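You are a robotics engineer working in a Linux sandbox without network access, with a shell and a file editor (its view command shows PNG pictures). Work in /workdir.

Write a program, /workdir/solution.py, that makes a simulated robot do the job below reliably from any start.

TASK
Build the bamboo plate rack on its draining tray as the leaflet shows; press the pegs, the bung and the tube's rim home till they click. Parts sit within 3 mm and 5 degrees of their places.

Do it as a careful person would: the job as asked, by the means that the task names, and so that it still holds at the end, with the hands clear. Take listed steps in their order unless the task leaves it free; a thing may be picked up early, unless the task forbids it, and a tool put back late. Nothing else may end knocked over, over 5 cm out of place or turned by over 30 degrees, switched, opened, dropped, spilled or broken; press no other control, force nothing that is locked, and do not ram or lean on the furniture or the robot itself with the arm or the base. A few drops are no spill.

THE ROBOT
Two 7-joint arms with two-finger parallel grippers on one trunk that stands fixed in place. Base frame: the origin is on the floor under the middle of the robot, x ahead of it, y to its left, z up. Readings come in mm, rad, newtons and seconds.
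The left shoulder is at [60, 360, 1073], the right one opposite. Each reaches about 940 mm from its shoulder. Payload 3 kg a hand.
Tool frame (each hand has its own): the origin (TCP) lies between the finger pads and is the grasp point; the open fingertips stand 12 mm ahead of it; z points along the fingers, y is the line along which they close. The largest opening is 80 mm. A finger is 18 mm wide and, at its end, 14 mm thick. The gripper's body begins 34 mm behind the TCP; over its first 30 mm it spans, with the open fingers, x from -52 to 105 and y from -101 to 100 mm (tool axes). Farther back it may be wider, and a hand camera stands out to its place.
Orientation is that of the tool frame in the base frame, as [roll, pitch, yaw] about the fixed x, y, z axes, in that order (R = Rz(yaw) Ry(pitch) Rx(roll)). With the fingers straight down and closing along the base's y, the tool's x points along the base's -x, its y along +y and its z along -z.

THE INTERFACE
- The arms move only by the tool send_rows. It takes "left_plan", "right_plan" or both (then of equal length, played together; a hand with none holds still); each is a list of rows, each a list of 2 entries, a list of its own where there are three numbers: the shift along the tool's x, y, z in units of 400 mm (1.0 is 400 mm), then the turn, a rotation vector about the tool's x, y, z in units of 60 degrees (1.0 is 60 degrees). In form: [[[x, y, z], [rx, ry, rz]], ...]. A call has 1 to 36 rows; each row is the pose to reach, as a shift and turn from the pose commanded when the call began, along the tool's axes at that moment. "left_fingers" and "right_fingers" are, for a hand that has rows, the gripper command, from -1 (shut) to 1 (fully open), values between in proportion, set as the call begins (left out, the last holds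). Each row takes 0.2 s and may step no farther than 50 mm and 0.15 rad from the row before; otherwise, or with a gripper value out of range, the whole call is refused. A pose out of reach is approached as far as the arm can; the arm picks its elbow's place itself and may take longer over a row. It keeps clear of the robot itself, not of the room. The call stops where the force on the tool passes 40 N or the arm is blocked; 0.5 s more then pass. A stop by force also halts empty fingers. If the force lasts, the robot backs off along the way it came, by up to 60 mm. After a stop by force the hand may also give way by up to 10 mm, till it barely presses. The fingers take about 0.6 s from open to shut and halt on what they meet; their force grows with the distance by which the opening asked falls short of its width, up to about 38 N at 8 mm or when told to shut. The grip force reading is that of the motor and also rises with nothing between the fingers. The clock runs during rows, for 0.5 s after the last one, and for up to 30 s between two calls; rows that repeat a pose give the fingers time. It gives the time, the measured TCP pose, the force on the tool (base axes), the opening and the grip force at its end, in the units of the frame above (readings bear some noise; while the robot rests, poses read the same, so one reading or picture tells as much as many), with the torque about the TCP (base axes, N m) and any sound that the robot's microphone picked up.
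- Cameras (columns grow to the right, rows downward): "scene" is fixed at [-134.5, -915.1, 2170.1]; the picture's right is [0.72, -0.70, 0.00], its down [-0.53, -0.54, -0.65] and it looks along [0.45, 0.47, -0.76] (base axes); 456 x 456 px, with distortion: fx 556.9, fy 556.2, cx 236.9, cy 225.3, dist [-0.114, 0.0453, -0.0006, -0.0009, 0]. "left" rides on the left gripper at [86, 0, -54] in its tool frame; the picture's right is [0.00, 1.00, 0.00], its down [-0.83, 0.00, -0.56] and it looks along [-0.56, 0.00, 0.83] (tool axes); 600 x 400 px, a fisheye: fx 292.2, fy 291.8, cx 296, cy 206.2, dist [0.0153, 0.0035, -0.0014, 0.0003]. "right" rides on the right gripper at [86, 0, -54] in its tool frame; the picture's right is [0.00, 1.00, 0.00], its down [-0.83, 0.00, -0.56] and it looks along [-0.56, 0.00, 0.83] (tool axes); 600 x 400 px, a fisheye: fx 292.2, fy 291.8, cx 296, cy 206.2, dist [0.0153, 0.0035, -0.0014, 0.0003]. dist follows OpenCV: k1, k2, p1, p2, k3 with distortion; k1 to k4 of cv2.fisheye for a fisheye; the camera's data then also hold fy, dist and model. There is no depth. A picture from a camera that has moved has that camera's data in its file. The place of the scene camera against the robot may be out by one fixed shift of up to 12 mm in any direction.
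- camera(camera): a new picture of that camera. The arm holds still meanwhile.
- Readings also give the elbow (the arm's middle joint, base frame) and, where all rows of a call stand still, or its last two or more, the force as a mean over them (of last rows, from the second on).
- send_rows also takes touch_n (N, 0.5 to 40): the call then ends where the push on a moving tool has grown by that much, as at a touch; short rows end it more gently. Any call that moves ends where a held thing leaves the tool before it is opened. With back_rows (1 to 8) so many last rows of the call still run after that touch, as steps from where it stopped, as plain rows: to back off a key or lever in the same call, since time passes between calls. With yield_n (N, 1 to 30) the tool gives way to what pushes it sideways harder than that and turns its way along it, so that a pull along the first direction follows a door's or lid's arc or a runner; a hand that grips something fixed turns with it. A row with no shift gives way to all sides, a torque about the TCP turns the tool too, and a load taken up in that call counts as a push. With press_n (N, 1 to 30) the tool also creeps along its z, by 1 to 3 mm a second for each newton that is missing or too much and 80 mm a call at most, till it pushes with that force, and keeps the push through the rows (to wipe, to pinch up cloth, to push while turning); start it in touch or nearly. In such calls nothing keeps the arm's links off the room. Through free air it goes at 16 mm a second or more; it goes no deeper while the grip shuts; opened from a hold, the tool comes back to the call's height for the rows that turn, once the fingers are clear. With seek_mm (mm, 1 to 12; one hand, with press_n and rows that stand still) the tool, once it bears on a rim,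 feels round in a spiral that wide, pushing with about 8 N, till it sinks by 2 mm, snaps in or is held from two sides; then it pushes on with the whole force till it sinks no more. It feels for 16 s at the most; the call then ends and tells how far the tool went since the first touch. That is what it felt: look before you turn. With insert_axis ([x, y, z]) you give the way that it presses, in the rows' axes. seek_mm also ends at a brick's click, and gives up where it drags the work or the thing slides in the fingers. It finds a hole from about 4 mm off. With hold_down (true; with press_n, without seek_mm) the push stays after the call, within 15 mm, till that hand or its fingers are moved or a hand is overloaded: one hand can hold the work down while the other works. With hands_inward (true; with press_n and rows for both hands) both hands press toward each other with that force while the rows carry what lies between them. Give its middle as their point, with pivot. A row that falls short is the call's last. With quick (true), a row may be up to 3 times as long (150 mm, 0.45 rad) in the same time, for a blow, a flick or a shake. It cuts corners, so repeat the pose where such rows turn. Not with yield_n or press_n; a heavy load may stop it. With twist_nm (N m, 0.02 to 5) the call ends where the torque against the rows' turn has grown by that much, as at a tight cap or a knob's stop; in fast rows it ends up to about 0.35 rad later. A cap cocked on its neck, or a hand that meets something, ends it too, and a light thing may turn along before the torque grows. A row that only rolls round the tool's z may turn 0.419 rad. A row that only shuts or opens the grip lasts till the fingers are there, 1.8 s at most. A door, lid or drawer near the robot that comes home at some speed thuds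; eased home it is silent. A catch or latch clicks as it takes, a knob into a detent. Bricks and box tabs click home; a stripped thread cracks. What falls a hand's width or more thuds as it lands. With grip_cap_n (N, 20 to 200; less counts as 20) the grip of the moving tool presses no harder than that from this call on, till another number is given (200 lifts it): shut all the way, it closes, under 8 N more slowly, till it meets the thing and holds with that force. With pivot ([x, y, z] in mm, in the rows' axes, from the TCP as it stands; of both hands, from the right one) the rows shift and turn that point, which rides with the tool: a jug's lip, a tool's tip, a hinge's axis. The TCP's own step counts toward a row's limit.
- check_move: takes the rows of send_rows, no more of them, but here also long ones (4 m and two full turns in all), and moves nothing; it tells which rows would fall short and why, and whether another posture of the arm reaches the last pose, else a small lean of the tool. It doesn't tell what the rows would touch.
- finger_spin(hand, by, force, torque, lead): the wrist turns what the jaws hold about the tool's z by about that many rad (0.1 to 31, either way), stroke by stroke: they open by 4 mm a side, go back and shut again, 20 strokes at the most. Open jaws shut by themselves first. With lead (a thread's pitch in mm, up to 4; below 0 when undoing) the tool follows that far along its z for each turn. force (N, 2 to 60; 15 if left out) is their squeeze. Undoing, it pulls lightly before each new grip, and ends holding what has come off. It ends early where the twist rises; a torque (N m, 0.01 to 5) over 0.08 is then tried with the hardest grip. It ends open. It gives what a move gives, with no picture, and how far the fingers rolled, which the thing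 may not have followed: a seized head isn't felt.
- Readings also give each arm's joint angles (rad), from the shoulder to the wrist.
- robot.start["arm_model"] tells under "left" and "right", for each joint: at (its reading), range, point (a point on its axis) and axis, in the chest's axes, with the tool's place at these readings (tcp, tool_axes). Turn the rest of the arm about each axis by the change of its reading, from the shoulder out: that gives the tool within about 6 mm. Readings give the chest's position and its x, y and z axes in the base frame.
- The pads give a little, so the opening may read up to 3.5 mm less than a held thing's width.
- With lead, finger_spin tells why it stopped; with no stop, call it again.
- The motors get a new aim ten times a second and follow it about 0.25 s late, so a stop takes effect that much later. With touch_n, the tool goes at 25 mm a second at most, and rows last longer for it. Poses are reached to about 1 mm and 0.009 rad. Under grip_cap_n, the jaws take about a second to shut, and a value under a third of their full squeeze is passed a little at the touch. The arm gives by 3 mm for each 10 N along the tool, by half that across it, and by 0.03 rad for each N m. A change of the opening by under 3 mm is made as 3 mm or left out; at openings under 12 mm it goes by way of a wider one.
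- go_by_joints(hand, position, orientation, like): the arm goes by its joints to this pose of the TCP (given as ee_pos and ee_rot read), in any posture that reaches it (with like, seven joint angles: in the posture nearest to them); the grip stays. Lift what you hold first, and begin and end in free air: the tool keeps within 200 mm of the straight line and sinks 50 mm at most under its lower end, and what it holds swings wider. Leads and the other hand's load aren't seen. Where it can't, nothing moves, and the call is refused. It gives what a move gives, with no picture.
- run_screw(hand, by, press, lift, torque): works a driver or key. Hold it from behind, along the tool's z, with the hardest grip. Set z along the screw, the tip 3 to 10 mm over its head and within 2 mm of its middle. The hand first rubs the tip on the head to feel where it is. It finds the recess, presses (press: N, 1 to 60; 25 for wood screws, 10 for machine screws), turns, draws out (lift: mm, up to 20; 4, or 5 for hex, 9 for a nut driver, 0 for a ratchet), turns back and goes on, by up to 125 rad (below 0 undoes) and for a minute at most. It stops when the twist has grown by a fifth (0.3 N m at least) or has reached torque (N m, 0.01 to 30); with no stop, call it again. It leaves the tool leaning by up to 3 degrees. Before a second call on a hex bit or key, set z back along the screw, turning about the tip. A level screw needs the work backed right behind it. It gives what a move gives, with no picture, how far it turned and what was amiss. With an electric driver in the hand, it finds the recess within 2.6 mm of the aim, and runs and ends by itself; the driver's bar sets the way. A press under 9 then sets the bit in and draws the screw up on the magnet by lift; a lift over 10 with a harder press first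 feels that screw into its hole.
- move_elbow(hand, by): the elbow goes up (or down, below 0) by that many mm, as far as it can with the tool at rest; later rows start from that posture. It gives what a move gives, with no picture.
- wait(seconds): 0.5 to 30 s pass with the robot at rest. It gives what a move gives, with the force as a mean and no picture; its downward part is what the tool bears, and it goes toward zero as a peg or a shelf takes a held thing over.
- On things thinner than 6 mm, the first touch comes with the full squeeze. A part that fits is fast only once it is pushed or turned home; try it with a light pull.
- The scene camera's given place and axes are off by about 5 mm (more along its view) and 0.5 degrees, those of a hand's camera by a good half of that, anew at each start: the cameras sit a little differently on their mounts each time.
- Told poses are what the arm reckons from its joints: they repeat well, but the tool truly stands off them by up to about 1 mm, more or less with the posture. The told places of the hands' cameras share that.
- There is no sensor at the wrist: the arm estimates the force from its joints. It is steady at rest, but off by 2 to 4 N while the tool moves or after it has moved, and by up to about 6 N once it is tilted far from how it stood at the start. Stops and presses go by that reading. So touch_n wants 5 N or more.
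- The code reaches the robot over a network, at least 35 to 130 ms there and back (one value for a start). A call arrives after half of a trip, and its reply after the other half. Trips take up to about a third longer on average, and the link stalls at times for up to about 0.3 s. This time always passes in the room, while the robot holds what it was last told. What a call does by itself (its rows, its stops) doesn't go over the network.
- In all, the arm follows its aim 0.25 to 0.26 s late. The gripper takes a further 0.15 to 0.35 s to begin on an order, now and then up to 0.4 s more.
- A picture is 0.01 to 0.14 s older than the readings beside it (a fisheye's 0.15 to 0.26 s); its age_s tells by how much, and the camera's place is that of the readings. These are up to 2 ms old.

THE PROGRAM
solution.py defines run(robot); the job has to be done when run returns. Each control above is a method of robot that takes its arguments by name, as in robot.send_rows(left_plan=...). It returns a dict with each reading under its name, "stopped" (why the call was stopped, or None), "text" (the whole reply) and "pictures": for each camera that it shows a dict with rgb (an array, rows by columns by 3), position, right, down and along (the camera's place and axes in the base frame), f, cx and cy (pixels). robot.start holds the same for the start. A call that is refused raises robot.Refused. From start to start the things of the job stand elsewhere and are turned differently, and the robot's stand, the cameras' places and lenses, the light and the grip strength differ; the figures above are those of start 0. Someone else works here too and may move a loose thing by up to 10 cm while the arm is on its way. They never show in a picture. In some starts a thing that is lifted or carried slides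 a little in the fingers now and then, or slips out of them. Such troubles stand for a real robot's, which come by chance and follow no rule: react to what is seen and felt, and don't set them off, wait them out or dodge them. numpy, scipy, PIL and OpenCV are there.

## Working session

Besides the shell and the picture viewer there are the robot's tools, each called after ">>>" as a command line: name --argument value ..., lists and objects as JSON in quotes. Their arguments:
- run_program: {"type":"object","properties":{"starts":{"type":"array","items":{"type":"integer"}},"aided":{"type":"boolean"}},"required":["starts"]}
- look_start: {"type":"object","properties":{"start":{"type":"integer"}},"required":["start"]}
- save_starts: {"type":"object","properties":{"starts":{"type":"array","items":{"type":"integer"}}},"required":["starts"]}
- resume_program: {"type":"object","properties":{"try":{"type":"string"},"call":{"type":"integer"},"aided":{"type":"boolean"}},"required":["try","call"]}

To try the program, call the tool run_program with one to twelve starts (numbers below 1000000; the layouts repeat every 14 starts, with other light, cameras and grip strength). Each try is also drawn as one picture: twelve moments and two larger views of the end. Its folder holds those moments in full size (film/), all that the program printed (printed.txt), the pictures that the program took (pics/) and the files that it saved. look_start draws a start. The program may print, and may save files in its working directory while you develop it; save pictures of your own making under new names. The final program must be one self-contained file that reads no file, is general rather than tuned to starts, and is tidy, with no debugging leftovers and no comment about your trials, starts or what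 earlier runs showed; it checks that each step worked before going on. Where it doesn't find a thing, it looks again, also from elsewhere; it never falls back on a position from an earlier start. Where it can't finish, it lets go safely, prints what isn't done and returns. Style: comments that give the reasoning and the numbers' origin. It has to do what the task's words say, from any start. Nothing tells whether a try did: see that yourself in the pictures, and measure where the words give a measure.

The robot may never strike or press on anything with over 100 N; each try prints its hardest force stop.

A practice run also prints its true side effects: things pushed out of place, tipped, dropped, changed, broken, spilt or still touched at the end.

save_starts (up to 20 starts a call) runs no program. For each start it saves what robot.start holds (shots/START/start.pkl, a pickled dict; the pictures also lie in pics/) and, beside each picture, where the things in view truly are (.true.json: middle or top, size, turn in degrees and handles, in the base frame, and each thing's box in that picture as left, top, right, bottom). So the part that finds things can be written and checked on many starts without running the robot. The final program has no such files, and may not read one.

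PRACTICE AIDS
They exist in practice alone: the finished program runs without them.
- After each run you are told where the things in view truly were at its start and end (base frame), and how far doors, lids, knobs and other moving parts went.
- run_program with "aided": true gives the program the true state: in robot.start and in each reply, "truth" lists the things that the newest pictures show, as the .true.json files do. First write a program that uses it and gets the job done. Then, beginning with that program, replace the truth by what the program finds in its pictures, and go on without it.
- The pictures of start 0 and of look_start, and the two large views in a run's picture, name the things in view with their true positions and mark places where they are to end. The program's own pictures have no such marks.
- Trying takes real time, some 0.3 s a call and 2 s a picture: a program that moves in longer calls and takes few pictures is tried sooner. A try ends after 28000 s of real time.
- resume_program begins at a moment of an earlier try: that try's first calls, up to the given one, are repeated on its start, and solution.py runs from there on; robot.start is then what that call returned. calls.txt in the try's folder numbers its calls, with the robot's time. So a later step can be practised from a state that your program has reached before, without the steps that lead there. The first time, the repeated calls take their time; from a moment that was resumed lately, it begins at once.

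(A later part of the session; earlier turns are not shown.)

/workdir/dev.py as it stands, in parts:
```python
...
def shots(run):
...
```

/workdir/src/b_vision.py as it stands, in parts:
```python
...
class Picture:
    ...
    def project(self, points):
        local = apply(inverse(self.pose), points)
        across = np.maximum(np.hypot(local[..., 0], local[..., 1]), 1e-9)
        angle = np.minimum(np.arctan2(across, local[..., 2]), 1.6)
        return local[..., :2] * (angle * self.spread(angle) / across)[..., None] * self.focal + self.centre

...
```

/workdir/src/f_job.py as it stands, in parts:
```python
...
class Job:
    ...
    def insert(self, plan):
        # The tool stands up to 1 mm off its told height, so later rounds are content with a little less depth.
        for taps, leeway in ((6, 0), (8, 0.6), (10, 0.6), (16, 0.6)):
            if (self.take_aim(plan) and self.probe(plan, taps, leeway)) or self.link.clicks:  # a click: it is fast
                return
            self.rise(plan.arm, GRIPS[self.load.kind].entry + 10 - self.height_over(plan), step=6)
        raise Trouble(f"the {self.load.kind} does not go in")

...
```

View /workdir/tmp/a.png

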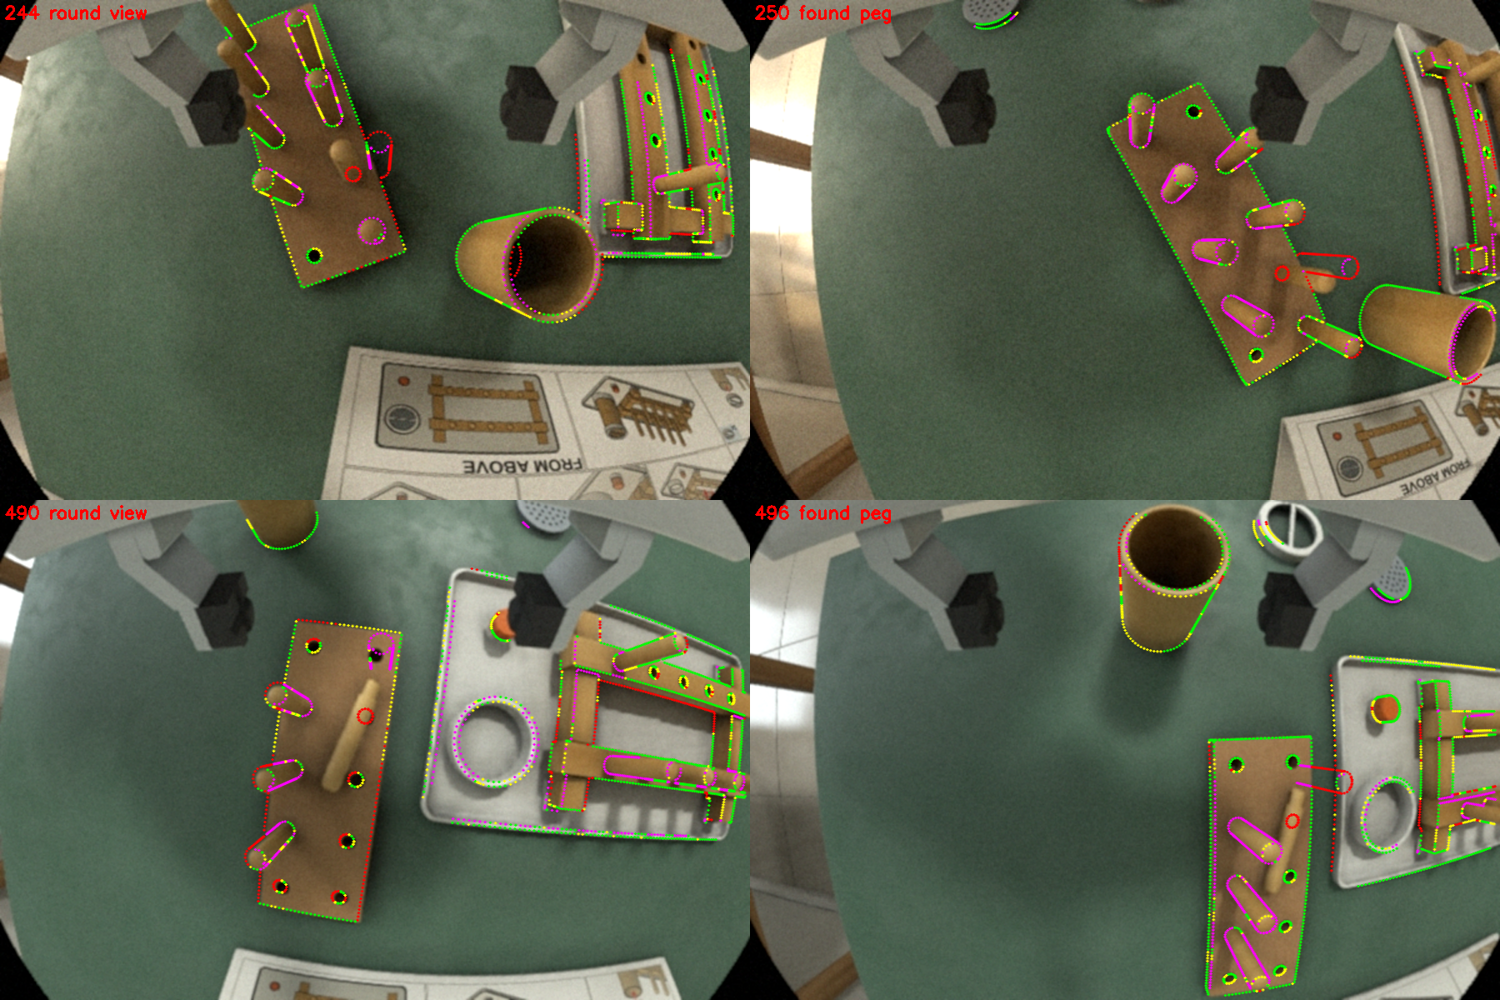

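```bash
cd /workdir && sed -n 26,45p src/b_vision.py; sed -n 96,175p src/b_vision.py; sed -n 223,262p src/b_vision.py; sed -n 8,37p src/c_search.py; python3 - <<'E'
import sys; sys.path.insert(0,'/workdir')
from dev import *
from PIL import Image
S=shots('056_start2'); ps=[p for p in S if 489<=p.number<=496 and p.what=='round']+[p for p in shots('056_start4') if 243<=p.number<=250 and p.what=='round']
W=Image.new('RGB',(200*8,200*4))
for i,p in enumerate(ps):
    c=p.project(np.array((806,-294,761.) if i<4 else (841,-339,791.))).astype(int); sl=np.s_[max(c[1]-50,0):c[1]+50,max(c[0]-50,0):c[0]+50]
    ims=[p.rgb[sl]]+[np.uint8(np.clip((p.looks[sl][...,k]-lo)/(hi-lo),0,1)*255) for k,(lo,hi) in enumerate(((-.8,.8),(0.2,.7),(0,.6)))]
    for k,a in enumerate(ims): W.paste(Image.fromarray(a).resize((200,200)),(200*i,200*k))
W.save('tmp/a.png')
E
```

```text
class Picture:
    """A hand-camera picture, with the tool pose and finger gap it was taken at."""

    def __init__(self, data, tool, gap, mount):
        self.rgb = np.asarray(data["rgb"], np.float32)
        self.focal = np.array([data["f"], data["fy"]])
        self.centre = np.array([data["cx"], data["cy"]])
        self.lens = np.asarray(data["dist"], float)
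        self.told = np.eye(4)
        self.told[:3, :3] = Rotation.from_matrix(np.array([data["right"], data["down"], data["along"]]).T).as_matrix()
        self.told[:3, 3] = data["position"]
        self.tool, self.mount = tool, mount
        self.sway = Mount()  # the arm's own error in this posture
        self.hand = Thing("hand", tool, finger_shape(gap))
        self.masks = None
        # The 4 keeps the logarithm quiet in the darkest pixels.
        red, green, blue = np.log(cv2.GaussianBlur(self.rgb, (0, 0), 0.7) + 4).transpose(2, 0, 1)
        self.looks = np.dstack([(red + green + blue) / 3, red - green, green - blue])

    @property
def in_line(eye, first, second):
    """Whether the balls round two things overlap as seen from eye."""
    offsets = [thing.middle - eye for thing in (first, second)]
    sizes = [thing.shape.radius / np.linalg.norm(offset) for thing, offset in zip((first, second), offsets)]
    between = np.arccos(np.clip(unit(offsets[0]) @ unit(offsets[1]), -1, 1))
    return max(sizes) >= 1 or between < np.arcsin(sizes).sum() + 0.02


def expected_edges(picture, thing, scene):
    """The thing's edge points that the picture should show, and the change of look across each."""
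    eye = picture.eye
    points, tangents = thing.shape.edges_from(apply(inverse(thing.pose), eye))
    world = apply(thing.pose, points)
    pixels = picture.project(world)
    along = picture.project(world + 0.1 * tangents @ thing.pose[:3, :3].T) - pixels
    length = np.linalg.norm(along, axis=1) / 0.1 * thing.shape.step  # pixels that a point stands for
    keep = picture.shows(pixels) & (length > 0.4)
    points, tangents, world, pixels, length = (a[keep] for a in (points, tangents, world, pixels, length))
    normals = unit(along[keep])[:, ::-1] * [1, -1]
    # An edge is usable where the same two surfaces lie 0.5 and 2.5 px to either side of it.
    offsets = np.array([0, -2.5, -0.5, 0.5, 2.5])
    rays = picture.rays(pixels[:, None] + offsets[:, None] * normals[:, None])
    others = [other for other in scene if other is not thing and in_line(eye, thing, other)]
    distance, look = cast(eye, rays.reshape(-1, 3), solids_of([thing, picture.hand] + others))
    distance, look = distance.reshape(-1, 5), look.reshape(-1, 5)
    depth = np.linalg.norm(world - eye, axis=1)
    material = MATERIAL[look]
    crease = material[:, 2] == material[:, 3]
    same = np.where(crease[:, None], look, material)
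    keep = ((distance[:, 0] > depth - 0.3) & (same[:, 1] == same[:, 2]) & (same[:, 3] == same[:, 4])
            & (same[:, 2] != same[:, 3]) & (look != UNKNOWN).all(axis=1))
    change, sides = LOOKS[look[:, 3]] - LOOKS[look[:, 2]], material[:, 2:4]
    by_hue = (sides == STEEL).any(axis=1) & (sides == WHITE).any(axis=1)
    change[by_hue] = np.where(sides[by_hue, 1:] == STEEL, 1, -1) * STEEL_BESIDE_WHITE
    # Edges between like colours may vanish in side light, so they count less.
    plain = by_hue | ~crease & (np.linalg.norm(change * LOOK_WEIGHTS, axis=1) > 0.2)
    edges = dict(points=points, tangents=tangents, pixels=pixels, normals=normals, change=change, plain=plain,
                 weight=np.minimum(length, 4.0) / 4.0 * np.where(plain, 1.0, 0.3), on_green=(sides == TABLE).any(axis=1))
    return {name: values[keep] for name, values in edges.items()}


def find_edges(picture, edges, reach):
    """Search up to reach pixels across each expected edge; adds its offset and whether it was found."""
    pixels, normals = edges["pixels"], edges["normals"]
    if not len(pixels):
        return dict(edges, offset=np.zeros(0), found=np.zeros(0, bool))
    along = normals[:, ::-1] * [1, -1]

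    def profile(image, offsets):
        line = pixels[:, None] + offsets[..., None] * normals[:, None]
        return sum(sample(image, line + shift * along[:, None]) for shift in (-1.3, 0, 1.3)) / 3

    # The best match to the expected change, as a share of it, nearer places slightly preferred.
    offsets = np.arange(-reach - 2, reach + 2.01, 0.5)
    looks = profile(picture.looks, offsets)
    steps = (looks[:, 8:] + looks[:, 7:-1] - looks[:, 1:-7] - looks[:, :-8]) / 2
    matched = steps * (edges["change"] * LOOK_WEIGHTS)[:, None]
    expected = (edges["change"] ** 2 * LOOK_WEIGHTS)[:, None]
    rise = matched.sum(axis=2) / expected.sum(axis=2)
    hue = matched[..., 1:].sum(axis=2) / (expected[..., 1:].sum(axis=2) + 1e-9)
    # Where hue alone tells, shadows don't count; and no shadow on white can pass for the table's green.
    rise = np.where(edges["on_green"][:, None], np.minimum(2 * hue, (hue + rise) / 2), rise)
    rise = np.where(np.linalg.norm(edges["change"][:, None, 1:], axis=2) > 0.35, hue, rise)
    offsets = offsets[4:-4]
    peak = np.zeros(rise.shape, bool)
    peak[:, 1:-1] = (rise[:, 1:-1] >= rise[:, 2:]) & (rise[:, 1:-1] > rise[:, :-2])
    merit = np.where(peak & (rise > 0.28), np.minimum(rise, 1.0) * (1 - 0.5 * (offsets / reach) ** 2), 0)
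    offset, found = offsets[merit.argmax(axis=1)], merit.max(axis=1) > 0
    # The lens blurs plain RGB values, so the edge lies where they are half way between its two sides.
    window, rough = np.linspace(-2.2, 2.2, 9), offset
    for _ in range(3):
        colours = profile(picture.rgb, offset[:, None] + window)
        step = colours[:, -1] - colours[:, 0]
        share = np.einsum("nsk,nk->ns", colours - colours[:, :1], step) / (np.sum(step * step, axis=1)[:, None] + 1e-6)
        share = np.clip(share, 0, 1)
        offset = offset + 4.4 * (0.5 - (share[:, 1:] + share[:, :-1]).mean(axis=1) / 2)
    found &= (np.abs(offset - rough) < 1.8) & picture.shows(pixels + offset[:, None] * normals)
    return dict(edges, offset=offset, found=found)


def fit(pictures, unknowns, scene, reaches=(10, 5, 3, 2.5)):
    """Move the unknown poses till the things' edges lie on those in the pictures (robust Gauss-Newton).

    The things of the scene that ride on an unknown are fitted with it; the others only hide or back them.
    """
    column = {unknown.owner: (slice(6 * i, 6 * i + 6), unknown) for i, unknown in enumerate(unknowns)}
    scene = list(scene) + [owner for owner in column if isinstance(owner, Thing) and owner not in scene]
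    things = [thing for thing in scene if any(link in column for link in thing.lineage())]
    stiffness = np.concatenate([unknown.sigma ** -2.0 for unknown in unknowns])
    for reach in reaches:
        matches = []
        for picture, thing in itertools.product(pictures, things):
            edges = find_edges(picture, expected_edges(picture, thing, scene), reach)
            # In a wide search the faint edges would only find their neighbours.
            usable = edges["found"] & (edges["plain"] | (reach <= 4))
            edges = {name: values[usable] for name, values in edges.items()}
            seen = picture.rays(edges["pixels"] + edges["offset"][:, None] * edges["normals"])
            matches.append((picture, thing, edges, seen @ picture.pose[:3, :3]))
        for scale in reach * np.array([0.6, 0.4, 0.3, 0.25]):
            matrix = np.diag(stiffness)
            vector = -stiffness * np.concatenate([unknown.twist for unknown in unknowns])
            for picture, thing, edges, seen in matches:
                # Each point has to lie in the plane through the eye and the edge that was seen.
                camera, pose = picture.pose, thing.pose
                points = apply(pose, edges["points"])
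                normals = edge_planes(picture, points, seen @ camera[:3, :3].T, edges["tangents"] @ pose[:3, :3].T)
                misses = np.sum(normals * (points - camera[:3, 3]), axis=1)
                slopes = np.zeros((len(points), len(vector)))
                movers = [(link, 1, link.base) for link in thing.lineage()]
                movers += [(picture.mount, -1, picture.told), (picture.sway, -1, picture.told @ picture.mount.local)]
                for owner, sign, base in movers:
                    if owner in column:
                        columns, unknown = column[owner]
                        slopes[:, columns] = sign * unknown.slopes(points, normals, base)
                weights = SHARED * edges["weight"] / (1 + (misses / scale) ** 2) ** 2
                matrix += slopes.T @ (slopes * weights[:, None])
                vector -= slopes.T @ (weights * misses)
            step = np.linalg.solve(matrix, vector)
            for columns, unknown in column.values():
                unknown.move(step[columns])
AREA = ((440.0, 1100.0), (-760.0, 760.0))  # x and y of all that the arms could reach on the table


def ramp(values, zero, one):
    return np.clip((values - zero) / (one - zero), 0, 1)


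def colour_masks(picture):
    """How much each pixel is of each colour (0 to 1), and whether it shows the scene at all."""
    if picture.masks is None:
        rows, columns = np.indices(picture.rgb.shape[:2])[:, ::4, ::4]
        pixels = np.stack([columns, rows], axis=-1).reshape(-1, 2).astype(float)
        rays = picture.rays(pixels)
        free = picture.shows(pixels) & np.isinf(cast(picture.eye, rays, solids_of([picture.hand]))[0])
        free = ndimage.binary_erosion(free.reshape(rows.shape), border_value=1)
        # The table is the least red of what lies in the middle of the work area.
        ground = picture.eye + rays * ((TABLE_Z - picture.eye[2]) / np.minimum(rays[:, 2:], -1e-3))
        central = (np.abs(ground[:, 0] - 760) < 220) & (np.abs(ground[:, 1]) < 600)
        looks = cv2.GaussianBlur(picture.looks, (0, 0), 3)[::4, ::4][free & central.reshape(rows.shape)]
        table = np.median(looks[looks[:, 1] < np.percentile(looks[:, 1], 35)], axis=0)
        bright, red, yellow = (picture.looks - table).transpose(2, 0, 1)
        warm = ramp(red, 0.15, 0.32) * ramp(red + yellow, 0.25, 0.45)
        orange = ramp(red, 0.62, 0.8) * ramp(bright, -0.7, -0.4)
        pale = ramp(red - yellow, 0.12, 0.28) * ramp(red + yellow, 0.4, 0.25)
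        picture.masks = dict(wood=warm * (1 - orange), orange=orange, grey=pale, white=pale * ramp(bright, 0.25, 0.6),
                             green=ramp(red, 0.17, 0.09),
                             seen=cv2.resize(free.astype(np.float32), picture.rgb.shape[1::-1]))
    return picture.masks

Traceback (most recent call last):
KeyError: ((1, 1, 3), '<f4')

The above exception was the direct cause of the following exception:

Traceback (most recent call last):
  File "<stdin>", line 9, in <module>
TypeError: Cannot handle this data type: (1, 1, 3), <f4
```

View /workdir/tmp/a.png

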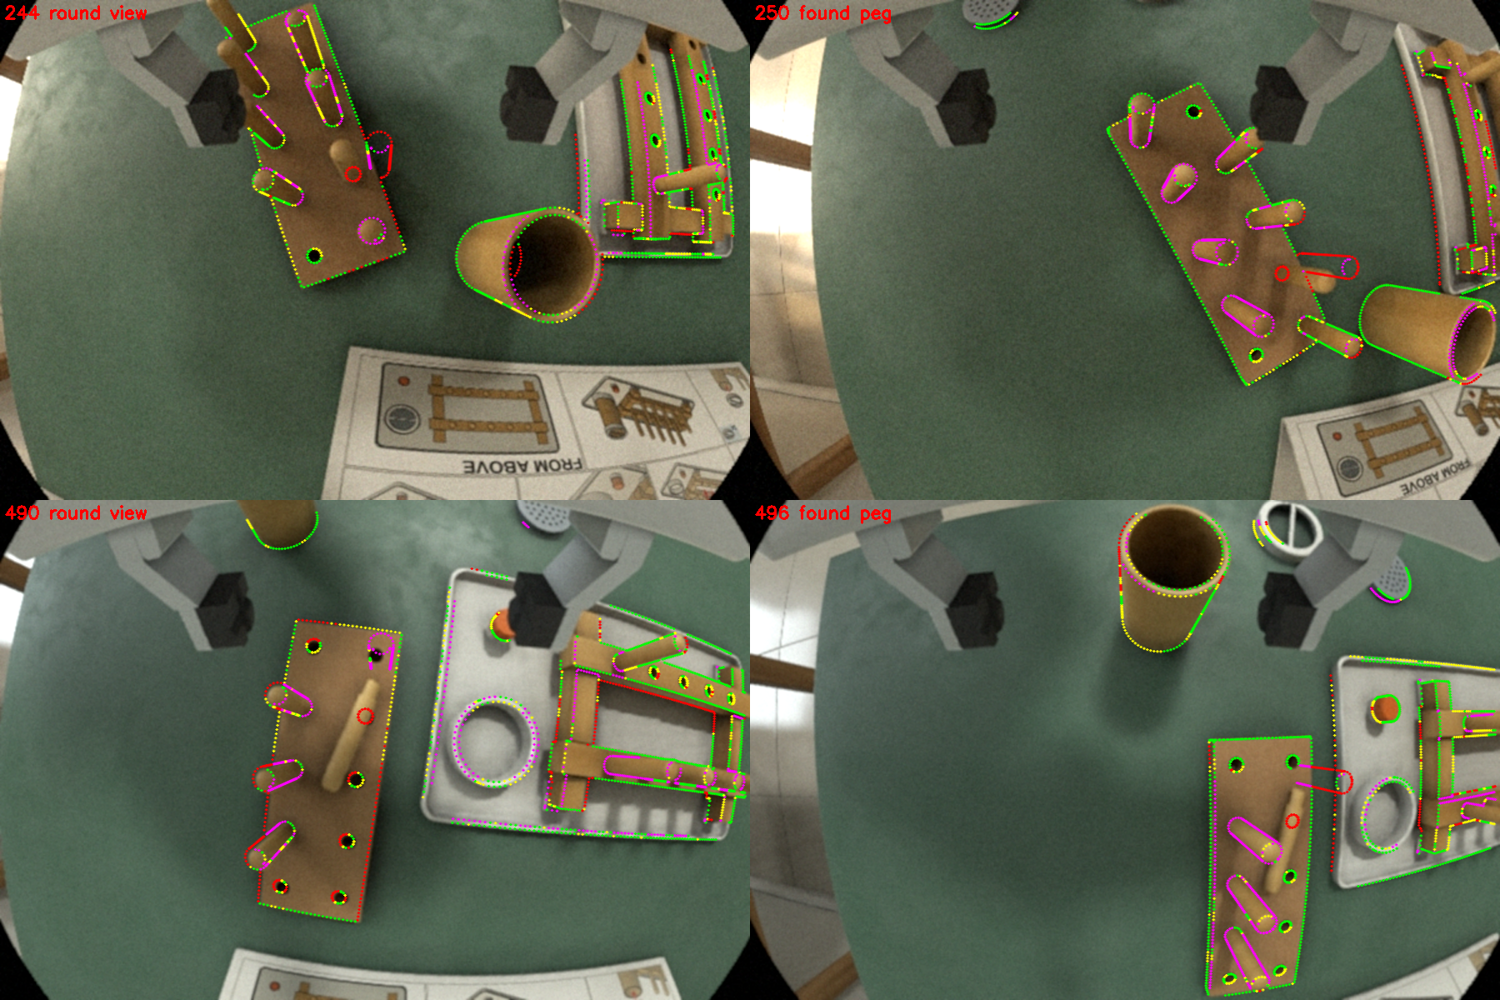

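```bash
cd /workdir && grep -n "^LOOK_WEIGHTS" src/*.py; python3 - <<'E'
import sys; sys.path.insert(0,'/workdir')
from dev import *
from PIL import Image
S=shots('056_start2'); ps=[p for p in S if 489<=p.number<=496 and p.what=='round']+[p for p in shots('056_start4') if 243<=p.number<=250 and p.what=='round']
W=Image.new('RGB',(160*8,160*4))
for i,p in enumerate(ps):
    c=p.project(np.array((806,-294,761.) if i<4 else (841,-339,791.))).astype(int); sl=np.s_[max(c[1]-55,0):c[1]+55,max(c[0]-55,0):c[0]+55]
    L=p.looks[sl]-np.median(p.looks[sl],axis=(0,1))
    ims=[np.uint8(p.rgb[sl])]+[np.uint8(np.clip(L[...,k]/r/2+0.5,0,1)*255) for k,r in enumerate((0.6,0.2,0.2))]
    for k,a in enumerate(ims): W.paste(Image.fromarray(a).resize((160,160)),(160*i,160*k))
W.save('tmp/a.png')
E
```

```text
src/b_vision.py:93:LOOK_WEIGHTS = np.array([0.3, 1.0, 0.6])
```

View /workdir/tmp/a.png

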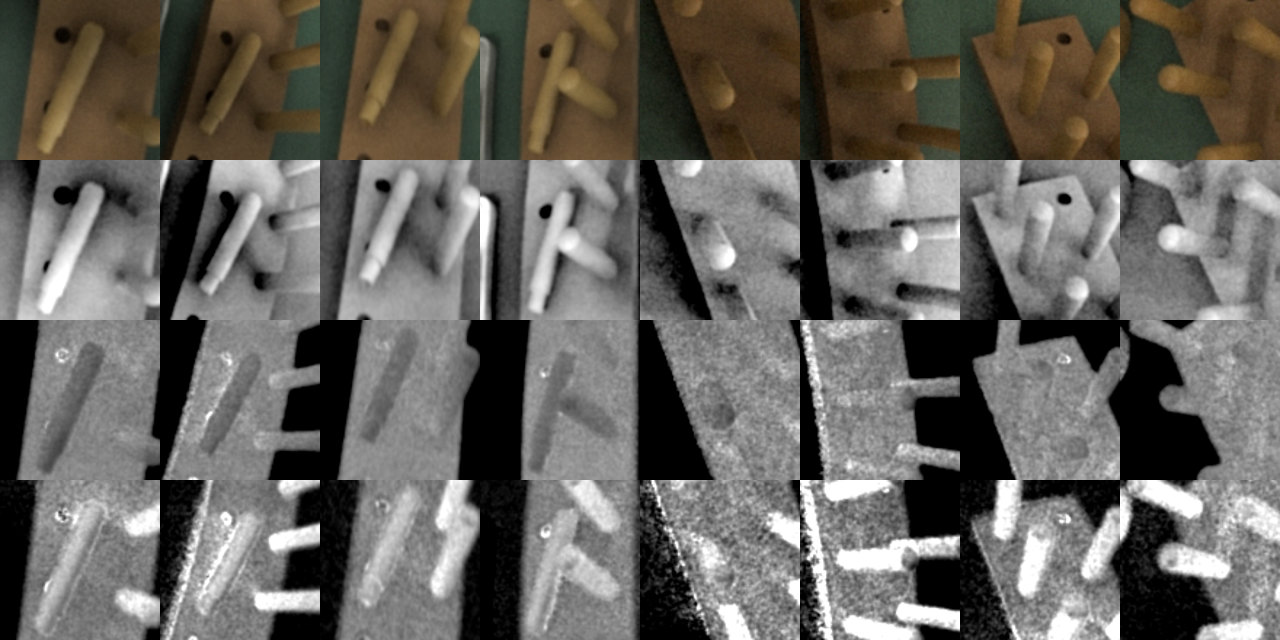

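```bash
cd /workdir && wc -l src/*.py && cat src/b_vision.py
```

```text
   377 src/a_shapes.py
   309 src/b_vision.py
   172 src/c_search.py
   175 src/c_trace.py
   199 src/d_arm.py
   460 src/e_plan.py
   733 src/f_job.py
  2425 total


# ----------------------------------------------------------------------------
# Pictures, and fitting shapes to the edges in them.
# ----------------------------------------------------------------------------


def finger_shape(gap):
    """What the hand hides from its own camera, in the tool frame, a little oversize."""
    solids = [box(both(24), both(104), (-120, -32))]
    for sign in (-1, 1):
        inner = gap / 2
        solids.append(box(both(10.5), (sign * (inner - 0.5), sign * (inner + 15.5)), (-12, 13)))
        solids.append(box(both(11), (sign * (inner + 5), sign * (inner + 22)), (-22, -4)))
        solids.append(box(both(12), (sign * (inner + 3), sign * (inner + 29)), (-36, -16)))
    return Shape(solids, step=50.0)


class Mount:
    """A small error in where a hand camera is said to sit, in the camera's axes."""

    def __init__(self):
        self.base, self.local = np.eye(4), np.eye(4)


class Picture:
    """A hand-camera picture, with the tool pose and finger gap it was taken at."""

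    def __init__(self, data, tool, gap, mount):
        self.rgb = np.asarray(data["rgb"], np.float32)
        self.focal = np.array([data["f"], data["fy"]])
        self.centre = np.array([data["cx"], data["cy"]])
        self.lens = np.asarray(data["dist"], float)
        self.told = np.eye(4)
        self.told[:3, :3] = Rotation.from_matrix(np.array([data["right"], data["down"], data["along"]]).T).as_matrix()
        self.told[:3, 3] = data["position"]
        self.tool, self.mount = tool, mount
        self.sway = Mount()  # the arm's own error in this posture
        self.hand = Thing("hand", tool, finger_shape(gap))
        self.masks = None
        # The 4 keeps the logarithm quiet in the darkest pixels.
        red, green, blue = np.log(cv2.GaussianBlur(self.rgb, (0, 0), 0.7) + 4).transpose(2, 0, 1)
        self.looks = np.dstack([(red + green + blue) / 3, red - green, green - blue])

    @property
    def pose(self):
        return self.told @ self.mount.local @ self.sway.local

    @property
    def eye(self):
        return self.pose[:3, 3]

    def foreseen(self, tool):
        """The same camera with the tool at another pose, for working out what it would show."""
        other = copy.copy(self)
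        other.told, other.hand = tool @ inverse(self.tool) @ self.told, Thing("hand", tool, self.hand.shape)
        return other

    def spread(self, angle):
        k, square = self.lens, angle * angle
        return 1 + square * (k[0] + square * (k[1] + square * (k[2] + square * k[3])))

    def project(self, points):
        local = apply(inverse(self.pose), points)
        across = np.maximum(np.hypot(local[..., 0], local[..., 1]), 1e-9)
        angle = np.minimum(np.arctan2(across, local[..., 2]), 1.6)
        return local[..., :2] * (angle * self.spread(angle) / across)[..., None] * self.focal + self.centre

    def rays(self, pixels):
        flat = (pixels - self.centre) / self.focal
        bent = np.maximum(np.linalg.norm(flat, axis=-1), 1e-9)
        angle = bent
        for _ in range(5):
            angle = bent / self.spread(angle)
        local = np.concatenate([flat * (np.sin(angle) / bent)[..., None], np.cos(angle)[..., None]], axis=-1)
        return local @ self.pose[:3, :3].T

    def shows(self, pixels, margin=3):
        """Inside the frame and the lens's image circle, which ends 1.05 rad off the axis."""
        height, width = self.rgb.shape[:2]
        return ((pixels[..., 0] > margin) & (pixels[..., 0] < width - 1 - margin)
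                & (pixels[..., 1] > margin) & (pixels[..., 1] < height - 1 - margin)
                & (np.linalg.norm((pixels - self.centre) / self.focal, axis=-1) < 1.03))


def sample(image, pixels):
    """Image values at an array of pixels (rows by columns by 2)."""
    pixels = np.asarray(pixels, np.float32)
    return cv2.remap(image, pixels[..., 0], pixels[..., 1], cv2.INTER_LINEAR, borderMode=cv2.BORDER_REPLICATE)


# Shading changes brightness much more than hue, so brightness counts least in telling surfaces apart.
LOOK_WEIGHTS = np.array([0.3, 1.0, 0.6])


def in_line(eye, first, second):
    """Whether the balls round two things overlap as seen from eye."""
    offsets = [thing.middle - eye for thing in (first, second)]
    sizes = [thing.shape.radius / np.linalg.norm(offset) for thing, offset in zip((first, second), offsets)]
    between = np.arccos(np.clip(unit(offsets[0]) @ unit(offsets[1]), -1, 1))
    return max(sizes) >= 1 or between < np.arcsin(sizes).sum() + 0.02


def expected_edges(picture, thing, scene):
    """The thing's edge points that the picture should show, and the change of look across each."""
    eye = picture.eye
    points, tangents = thing.shape.edges_from(apply(inverse(thing.pose), eye))
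    world = apply(thing.pose, points)
    pixels = picture.project(world)
    along = picture.project(world + 0.1 * tangents @ thing.pose[:3, :3].T) - pixels
    length = np.linalg.norm(along, axis=1) / 0.1 * thing.shape.step  # pixels that a point stands for
    keep = picture.shows(pixels) & (length > 0.4)
    points, tangents, world, pixels, length = (a[keep] for a in (points, tangents, world, pixels, length))
    normals = unit(along[keep])[:, ::-1] * [1, -1]
    # An edge is usable where the same two surfaces lie 0.5 and 2.5 px to either side of it.
    offsets = np.array([0, -2.5, -0.5, 0.5, 2.5])
    rays = picture.rays(pixels[:, None] + offsets[:, None] * normals[:, None])
    others = [other for other in scene if other is not thing and in_line(eye, thing, other)]
    distance, look = cast(eye, rays.reshape(-1, 3), solids_of([thing, picture.hand] + others))
    distance, look = distance.reshape(-1, 5), look.reshape(-1, 5)
    depth = np.linalg.norm(world - eye, axis=1)
    material = MATERIAL[look]
    crease = material[:, 2] == material[:, 3]
    same = np.where(crease[:, None], look, material)
    keep = ((distance[:, 0] > depth - 0.3) & (same[:, 1] == same[:, 2]) & (same[:, 3] == same[:, 4])
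            & (same[:, 2] != same[:, 3]) & (look != UNKNOWN).all(axis=1))
    change, sides = LOOKS[look[:, 3]] - LOOKS[look[:, 2]], material[:, 2:4]
    by_hue = (sides == STEEL).any(axis=1) & (sides == WHITE).any(axis=1)
    change[by_hue] = np.where(sides[by_hue, 1:] == STEEL, 1, -1) * STEEL_BESIDE_WHITE
    # Edges between like colours may vanish in side light, so they count less.
    plain = by_hue | ~crease & (np.linalg.norm(change * LOOK_WEIGHTS, axis=1) > 0.2)
    edges = dict(points=points, tangents=tangents, pixels=pixels, normals=normals, change=change, plain=plain,
                 weight=np.minimum(length, 4.0) / 4.0 * np.where(plain, 1.0, 0.3), on_green=(sides == TABLE).any(axis=1))
    return {name: values[keep] for name, values in edges.items()}


def find_edges(picture, edges, reach):
    """Search up to reach pixels across each expected edge; adds its offset and whether it was found."""
    pixels, normals = edges["pixels"], edges["normals"]
    if not len(pixels):
        return dict(edges, offset=np.zeros(0), found=np.zeros(0, bool))
    along = normals[:, ::-1] * [1, -1]

    def profile(image, offsets):
        line = pixels[:, None] + offsets[..., None] * normals[:, None]
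        return sum(sample(image, line + shift * along[:, None]) for shift in (-1.3, 0, 1.3)) / 3

    # The best match to the expected change, as a share of it, nearer places slightly preferred.
    offsets = np.arange(-reach - 2, reach + 2.01, 0.5)
    looks = profile(picture.looks, offsets)
    steps = (looks[:, 8:] + looks[:, 7:-1] - looks[:, 1:-7] - looks[:, :-8]) / 2
    matched = steps * (edges["change"] * LOOK_WEIGHTS)[:, None]
    expected = (edges["change"] ** 2 * LOOK_WEIGHTS)[:, None]
    rise = matched.sum(axis=2) / expected.sum(axis=2)
    hue = matched[..., 1:].sum(axis=2) / (expected[..., 1:].sum(axis=2) + 1e-9)
    # Where hue alone tells, shadows don't count; and no shadow on white can pass for the table's green.
    rise = np.where(edges["on_green"][:, None], np.minimum(2 * hue, (hue + rise) / 2), rise)
    rise = np.where(np.linalg.norm(edges["change"][:, None, 1:], axis=2) > 0.35, hue, rise)
    offsets = offsets[4:-4]
    peak = np.zeros(rise.shape, bool)
    peak[:, 1:-1] = (rise[:, 1:-1] >= rise[:, 2:]) & (rise[:, 1:-1] > rise[:, :-2])
    merit = np.where(peak & (rise > 0.28), np.minimum(rise, 1.0) * (1 - 0.5 * (offsets / reach) ** 2), 0)
    offset, found = offsets[merit.argmax(axis=1)], merit.max(axis=1) > 0
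    # The lens blurs plain RGB values, so the edge lies where they are half way between its two sides.
    window, rough = np.linspace(-2.2, 2.2, 9), offset
    for _ in range(3):
        colours = profile(picture.rgb, offset[:, None] + window)
        step = colours[:, -1] - colours[:, 0]
        share = np.einsum("nsk,nk->ns", colours - colours[:, :1], step) / (np.sum(step * step, axis=1)[:, None] + 1e-6)
        share = np.clip(share, 0, 1)
        offset = offset + 4.4 * (0.5 - (share[:, 1:] + share[:, :-1]).mean(axis=1) / 2)
    found &= (np.abs(offset - rough) < 1.8) & picture.shows(pixels + offset[:, None] * normals)
    return dict(edges, offset=offset, found=found)


class Unknown:
    """A pose to be fitted: how far (mm, degrees) it may stray along and about the axes of frame."""

    def __init__(self, owner, shifts, turns, frame):
        self.owner, self.start = owner, owner.local.copy()
        self.frame = inverse(owner.base) @ frame
        self.sigma = np.r_[np.broadcast_to(shifts, 3), np.radians(np.broadcast_to(turns, 3))]
        self.twist = np.zeros(6)

    def move(self, step):
        self.twist += step
        self.owner.local = self.frame @ from_twist(self.twist) @ inverse(self.frame) @ self.start

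    def undo(self):
        self.move(-self.twist)

    def slopes(self, points, normals, base):
        """How the points' heights along their normals change with each of the six motions."""
        frame = base @ self.frame
        origin = apply(frame, self.twist[:3])
        return np.c_[normals @ frame[:3, :3], np.cross(points - origin, normals) @ frame[:3, :3]]


def lying_flat(thing, shift=20.0, turn=10.0, height=0.01, lean=0.01):
    """A thing that rests on something level: free to slide and to turn about the vertical."""
    return Unknown(thing, (shift, shift, height), (lean, lean, turn), pose_of(thing.middle))


def pinched(thing, tool, turns=(0.7, 1.0, 0.7)):
    """A held thing: the fingers close up to 3 mm off their middle, and it turns most easily about the pads."""
    return Unknown(thing, 2.0, turns, tool)


def swaying(picture):
    """The camera truly stands off its told place by up to about 1 mm, with the arm's posture."""
    return Unknown(picture.sway, 0.5, 0.15, np.eye(4))


SHARED = 0.25  # neighbouring edge points share their errors, so four count as one


def edge_planes(picture, points, rays, tangents):
    """Normals of the planes through the eye and each edge, scaled so that a height over one comes out in pixels."""
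    distances = np.linalg.norm(points - picture.eye, axis=1, keepdims=True)
    return unit(np.cross(rays, tangents)) * picture.focal[0] / distances


def fit(pictures, unknowns, scene, reaches=(10, 5, 3, 2.5)):
    """Move the unknown poses till the things' edges lie on those in the pictures (robust Gauss-Newton).

    The things of the scene that ride on an unknown are fitted with it; the others only hide or back them.
    """
    column = {unknown.owner: (slice(6 * i, 6 * i + 6), unknown) for i, unknown in enumerate(unknowns)}
    scene = list(scene) + [owner for owner in column if isinstance(owner, Thing) and owner not in scene]
    things = [thing for thing in scene if any(link in column for link in thing.lineage())]
    stiffness = np.concatenate([unknown.sigma ** -2.0 for unknown in unknowns])
    for reach in reaches:
        matches = []
        for picture, thing in itertools.product(pictures, things):
            edges = find_edges(picture, expected_edges(picture, thing, scene), reach)
            # In a wide search the faint edges would only find their neighbours.
            usable = edges["found"] & (edges["plain"] | (reach <= 4))
            edges = {name: values[usable] for name, values in edges.items()}
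            seen = picture.rays(edges["pixels"] + edges["offset"][:, None] * edges["normals"])
            matches.append((picture, thing, edges, seen @ picture.pose[:3, :3]))
        for scale in reach * np.array([0.6, 0.4, 0.3, 0.25]):
            matrix = np.diag(stiffness)
            vector = -stiffness * np.concatenate([unknown.twist for unknown in unknowns])
            for picture, thing, edges, seen in matches:
                # Each point has to lie in the plane through the eye and the edge that was seen.
                camera, pose = picture.pose, thing.pose
                points = apply(pose, edges["points"])
                normals = edge_planes(picture, points, seen @ camera[:3, :3].T, edges["tangents"] @ pose[:3, :3].T)
                misses = np.sum(normals * (points - camera[:3, 3]), axis=1)
                slopes = np.zeros((len(points), len(vector)))
                movers = [(link, 1, link.base) for link in thing.lineage()]
                movers += [(picture.mount, -1, picture.told), (picture.sway, -1, picture.told @ picture.mount.local)]
                for owner, sign, base in movers:
                    if owner in column:
                        columns, unknown = column[owner]
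                        slopes[:, columns] = sign * unknown.slopes(points, normals, base)
                weights = SHARED * edges["weight"] / (1 + (misses / scale) ** 2) ** 2
                matrix += slopes.T @ (slopes * weights[:, None])
                vector -= slopes.T @ (weights * misses)
            step = np.linalg.solve(matrix, vector)
            for columns, unknown in column.values():
                unknown.move(step[columns])


def agreement(pictures, thing, scene, within=1.3, plain_only=True):
    """The share of the edges of a thing, and of all that sits in it, found in their places; and how many there are."""
    hits = total = 0.0
    riders = [other for other in scene if thing in other.lineage()[1:]]
    for picture, part in itertools.product(pictures, [thing] + riders):
        edges = find_edges(picture, expected_edges(picture, part, scene), within + 1.5)
        weight = edges["weight"] * (edges["plain"] | (not plain_only))
        hits += np.sum(weight * (edges["found"] & (np.abs(edges["offset"]) < within)))
        total += np.sum(weight)
    return hits / max(total, 1e-6), total


def doubt(picture, unknown, scene, point):
    """How unsure (mm) a fit to this picture would leave the level place of a point that rides on an unknown."""
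    owner, matrix = unknown.owner, np.diag(unknown.sigma ** -2.0)
    for thing in (thing for thing in scene if owner in thing.lineage()):
        edges = expected_edges(picture, thing, scene)
        points = apply(thing.pose, edges["points"])
        normals = edge_planes(picture, points, points - picture.eye, edges["tangents"] @ thing.pose[:3, :3].T)
        slopes = unknown.slopes(points, normals, owner.base)
        matrix += slopes.T @ (slopes * (SHARED * edges["weight"] * edges["plain"])[:, None])
    level = unknown.slopes(np.array([point, point]), np.eye(3)[:2], owner.base)
    return np.sqrt(np.trace(level @ np.linalg.solve(matrix, level.T)))


# A start for a fit: the thing's pose, what makes its unknowns, the reaches, and how much better it must turn out.
Guess = namedtuple("Guess", "pose unknowns reaches handicap")


def best_fit(pictures, thing, scene, guesses, enough=np.inf, **judging):
    """Fit a thing from each guess and keep the pose with most edges found less missed; returns the share found."""
    fits = []
    for guess in guesses:
        thing.pose = guess.pose
        unknowns = guess.unknowns()
        fit(pictures, unknowns, scene, guess.reaches)
        fits.append((*agreement(pictures, thing, scene, **judging), guess.handicap, thing.pose))
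        for unknown in unknowns:
            unknown.undo()
        if fits[-1][0] > enough:
            break
    most = max(total for _, total, _, _ in fits) + 1e-6
    share, total, _, thing.pose = max(fits, key=lambda entry: (entry[0] - 0.4) * entry[1] / most - entry[2])
    note("   fits", thing.kind, [entry[:2] for entry in fits])
    return share if total > 4 else 0.0
```

```bash
cd /workdir && cat tmp/t_loc.py && cat tmp/t_locs.py && cat fin.py && cat mk.sh
```

```text
from dev import *
import time,re
def case(run,n,kind,verbose=True):
    S=shots(run); ps=[p for p in S if n-7<=p.number<=n and p.what=='round']; last=[p for p in S if p.number==n and p.what=='found'][0]
    scene=last.scene; before=ps[0].scene
    idx=[i for i,t in enumerate(scene) if t.kind==kind]; i=max(idx,key=lambda i:np.linalg.norm(scene[i].pose-before[i].pose))
    part=scene[i]; logged=part.middle,part.pose[2,:3].copy(); part.attach(None); part.pose=before[i].pose
    VERBOSE[0]=verbose; t=time.time(); ok=locate(ps,part,scene,table_of(run),part.middle)
    print(run,n,kind,ok,part.middle,part.pose[2,:3],'logged',*logged,'%.0fs'%(time.time()-t),flush=True); return ps,part,scene
if __name__=='__main__':
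    for a in sys.argv[1:]:
        run,n,kind=a.split(':'); case(run,int(n),kind)
from dev import *
exec(open('tmp/t_loc.py').read().split("if __name__")[0])
kind=sys.argv[1]
for f in sorted(glob.glob('runs/0[2-5]*/shots.pkl')):
    run=os.path.basename(os.path.dirname(f))
    if run<'027' or run=='049_start99': continue
    for s in pickle.load(open(f,'rb')):
        if s['what']=='found' and s['kind']==kind:
            try: case(run,s['number'],kind,False)
            except Exception as e: print(run,'ERR',e)
"""build the final solution.py: the sources without note() calls and lines marked '# dev'"""
import ast, glob, re, sys
src = ''.join(open(f).read() for f in sorted(glob.glob('/workdir/src/*.py')))
lines = src.split('\n'); drop = set()
for node in ast.walk(ast.parse(src)):
    if isinstance(node, ast.Expr) and isinstance(node.value, ast.Call) and getattr(node.value.func, 'id', '') == 'note':
        drop |= set(range(node.lineno - 1, node.end_lineno))
    if isinstance(node, ast.FunctionDef) and node.name == 'note':
        drop |= set(range(node.lineno - 1, node.end_lineno + 2))
out = '\n'.join(l for i, l in enumerate(lines) if i not in drop and not l.rstrip().endswith('# dev'))
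tree = ast.parse(out)
open(sys.argv[1] if sys.argv[1:] else '/workdir/solution.py', 'w').write(out)
# checks
names = [n.id for n in ast.walk(tree) if isinstance(n, ast.Name) and isinstance(n.ctx, ast.Load)]
attrs = [n.attr for n in ast.walk(tree) if isinstance(n, ast.Attribute) and isinstance(n.ctx, ast.Load)]
for n in ast.walk(tree):
    if isinstance(n, (ast.FunctionDef, ast.ClassDef)) and n.name not in names + attrs and not n.name.startswith('__') and n.name != 'run':
        print('unused def', n.name)
    if isinstance(n, ast.FunctionDef):
        loads = {m.id for m in ast.walk(n) if isinstance(m, ast.Name) and isinstance(m.ctx, ast.Load)}
        for m in ast.walk(n):
            if isinstance(m, ast.Name) and isinstance(m.ctx, ast.Store) and m.id not in loads and m.id != '_': print('unused local', n.name, m.id)
            if isinstance(m, ast.arg) and m.arg not in loads and m.arg != 'self': print('unused arg', n.name, m.arg)
    if isinstance(n, ast.Attribute) and isinstance(n.ctx, ast.Store) and n.attr not in attrs: print('unused attr', n.attr)
for n in tree.body:
    if isinstance(n, ast.Assign):
        for m in ast.walk(n):
            if isinstance(m, ast.Name) and isinstance(m.ctx, ast.Store) and m.id not in names: print('unused global', m.id)
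long = [(i + 1, len(l)) for i, l in enumerate(out.split('\n')) if len(l) > 120]
print(out.count('\n'), 'lines;', len(long), 'over 120:', long)
#!/bin/sh
# build solution.py from the sources, plus an optional trial tail
cd /workdir; cat src/*.py > solution.py; for f in "$@"; do cat $f >> solution.py; done; python3 -m py_compile solution.py
```

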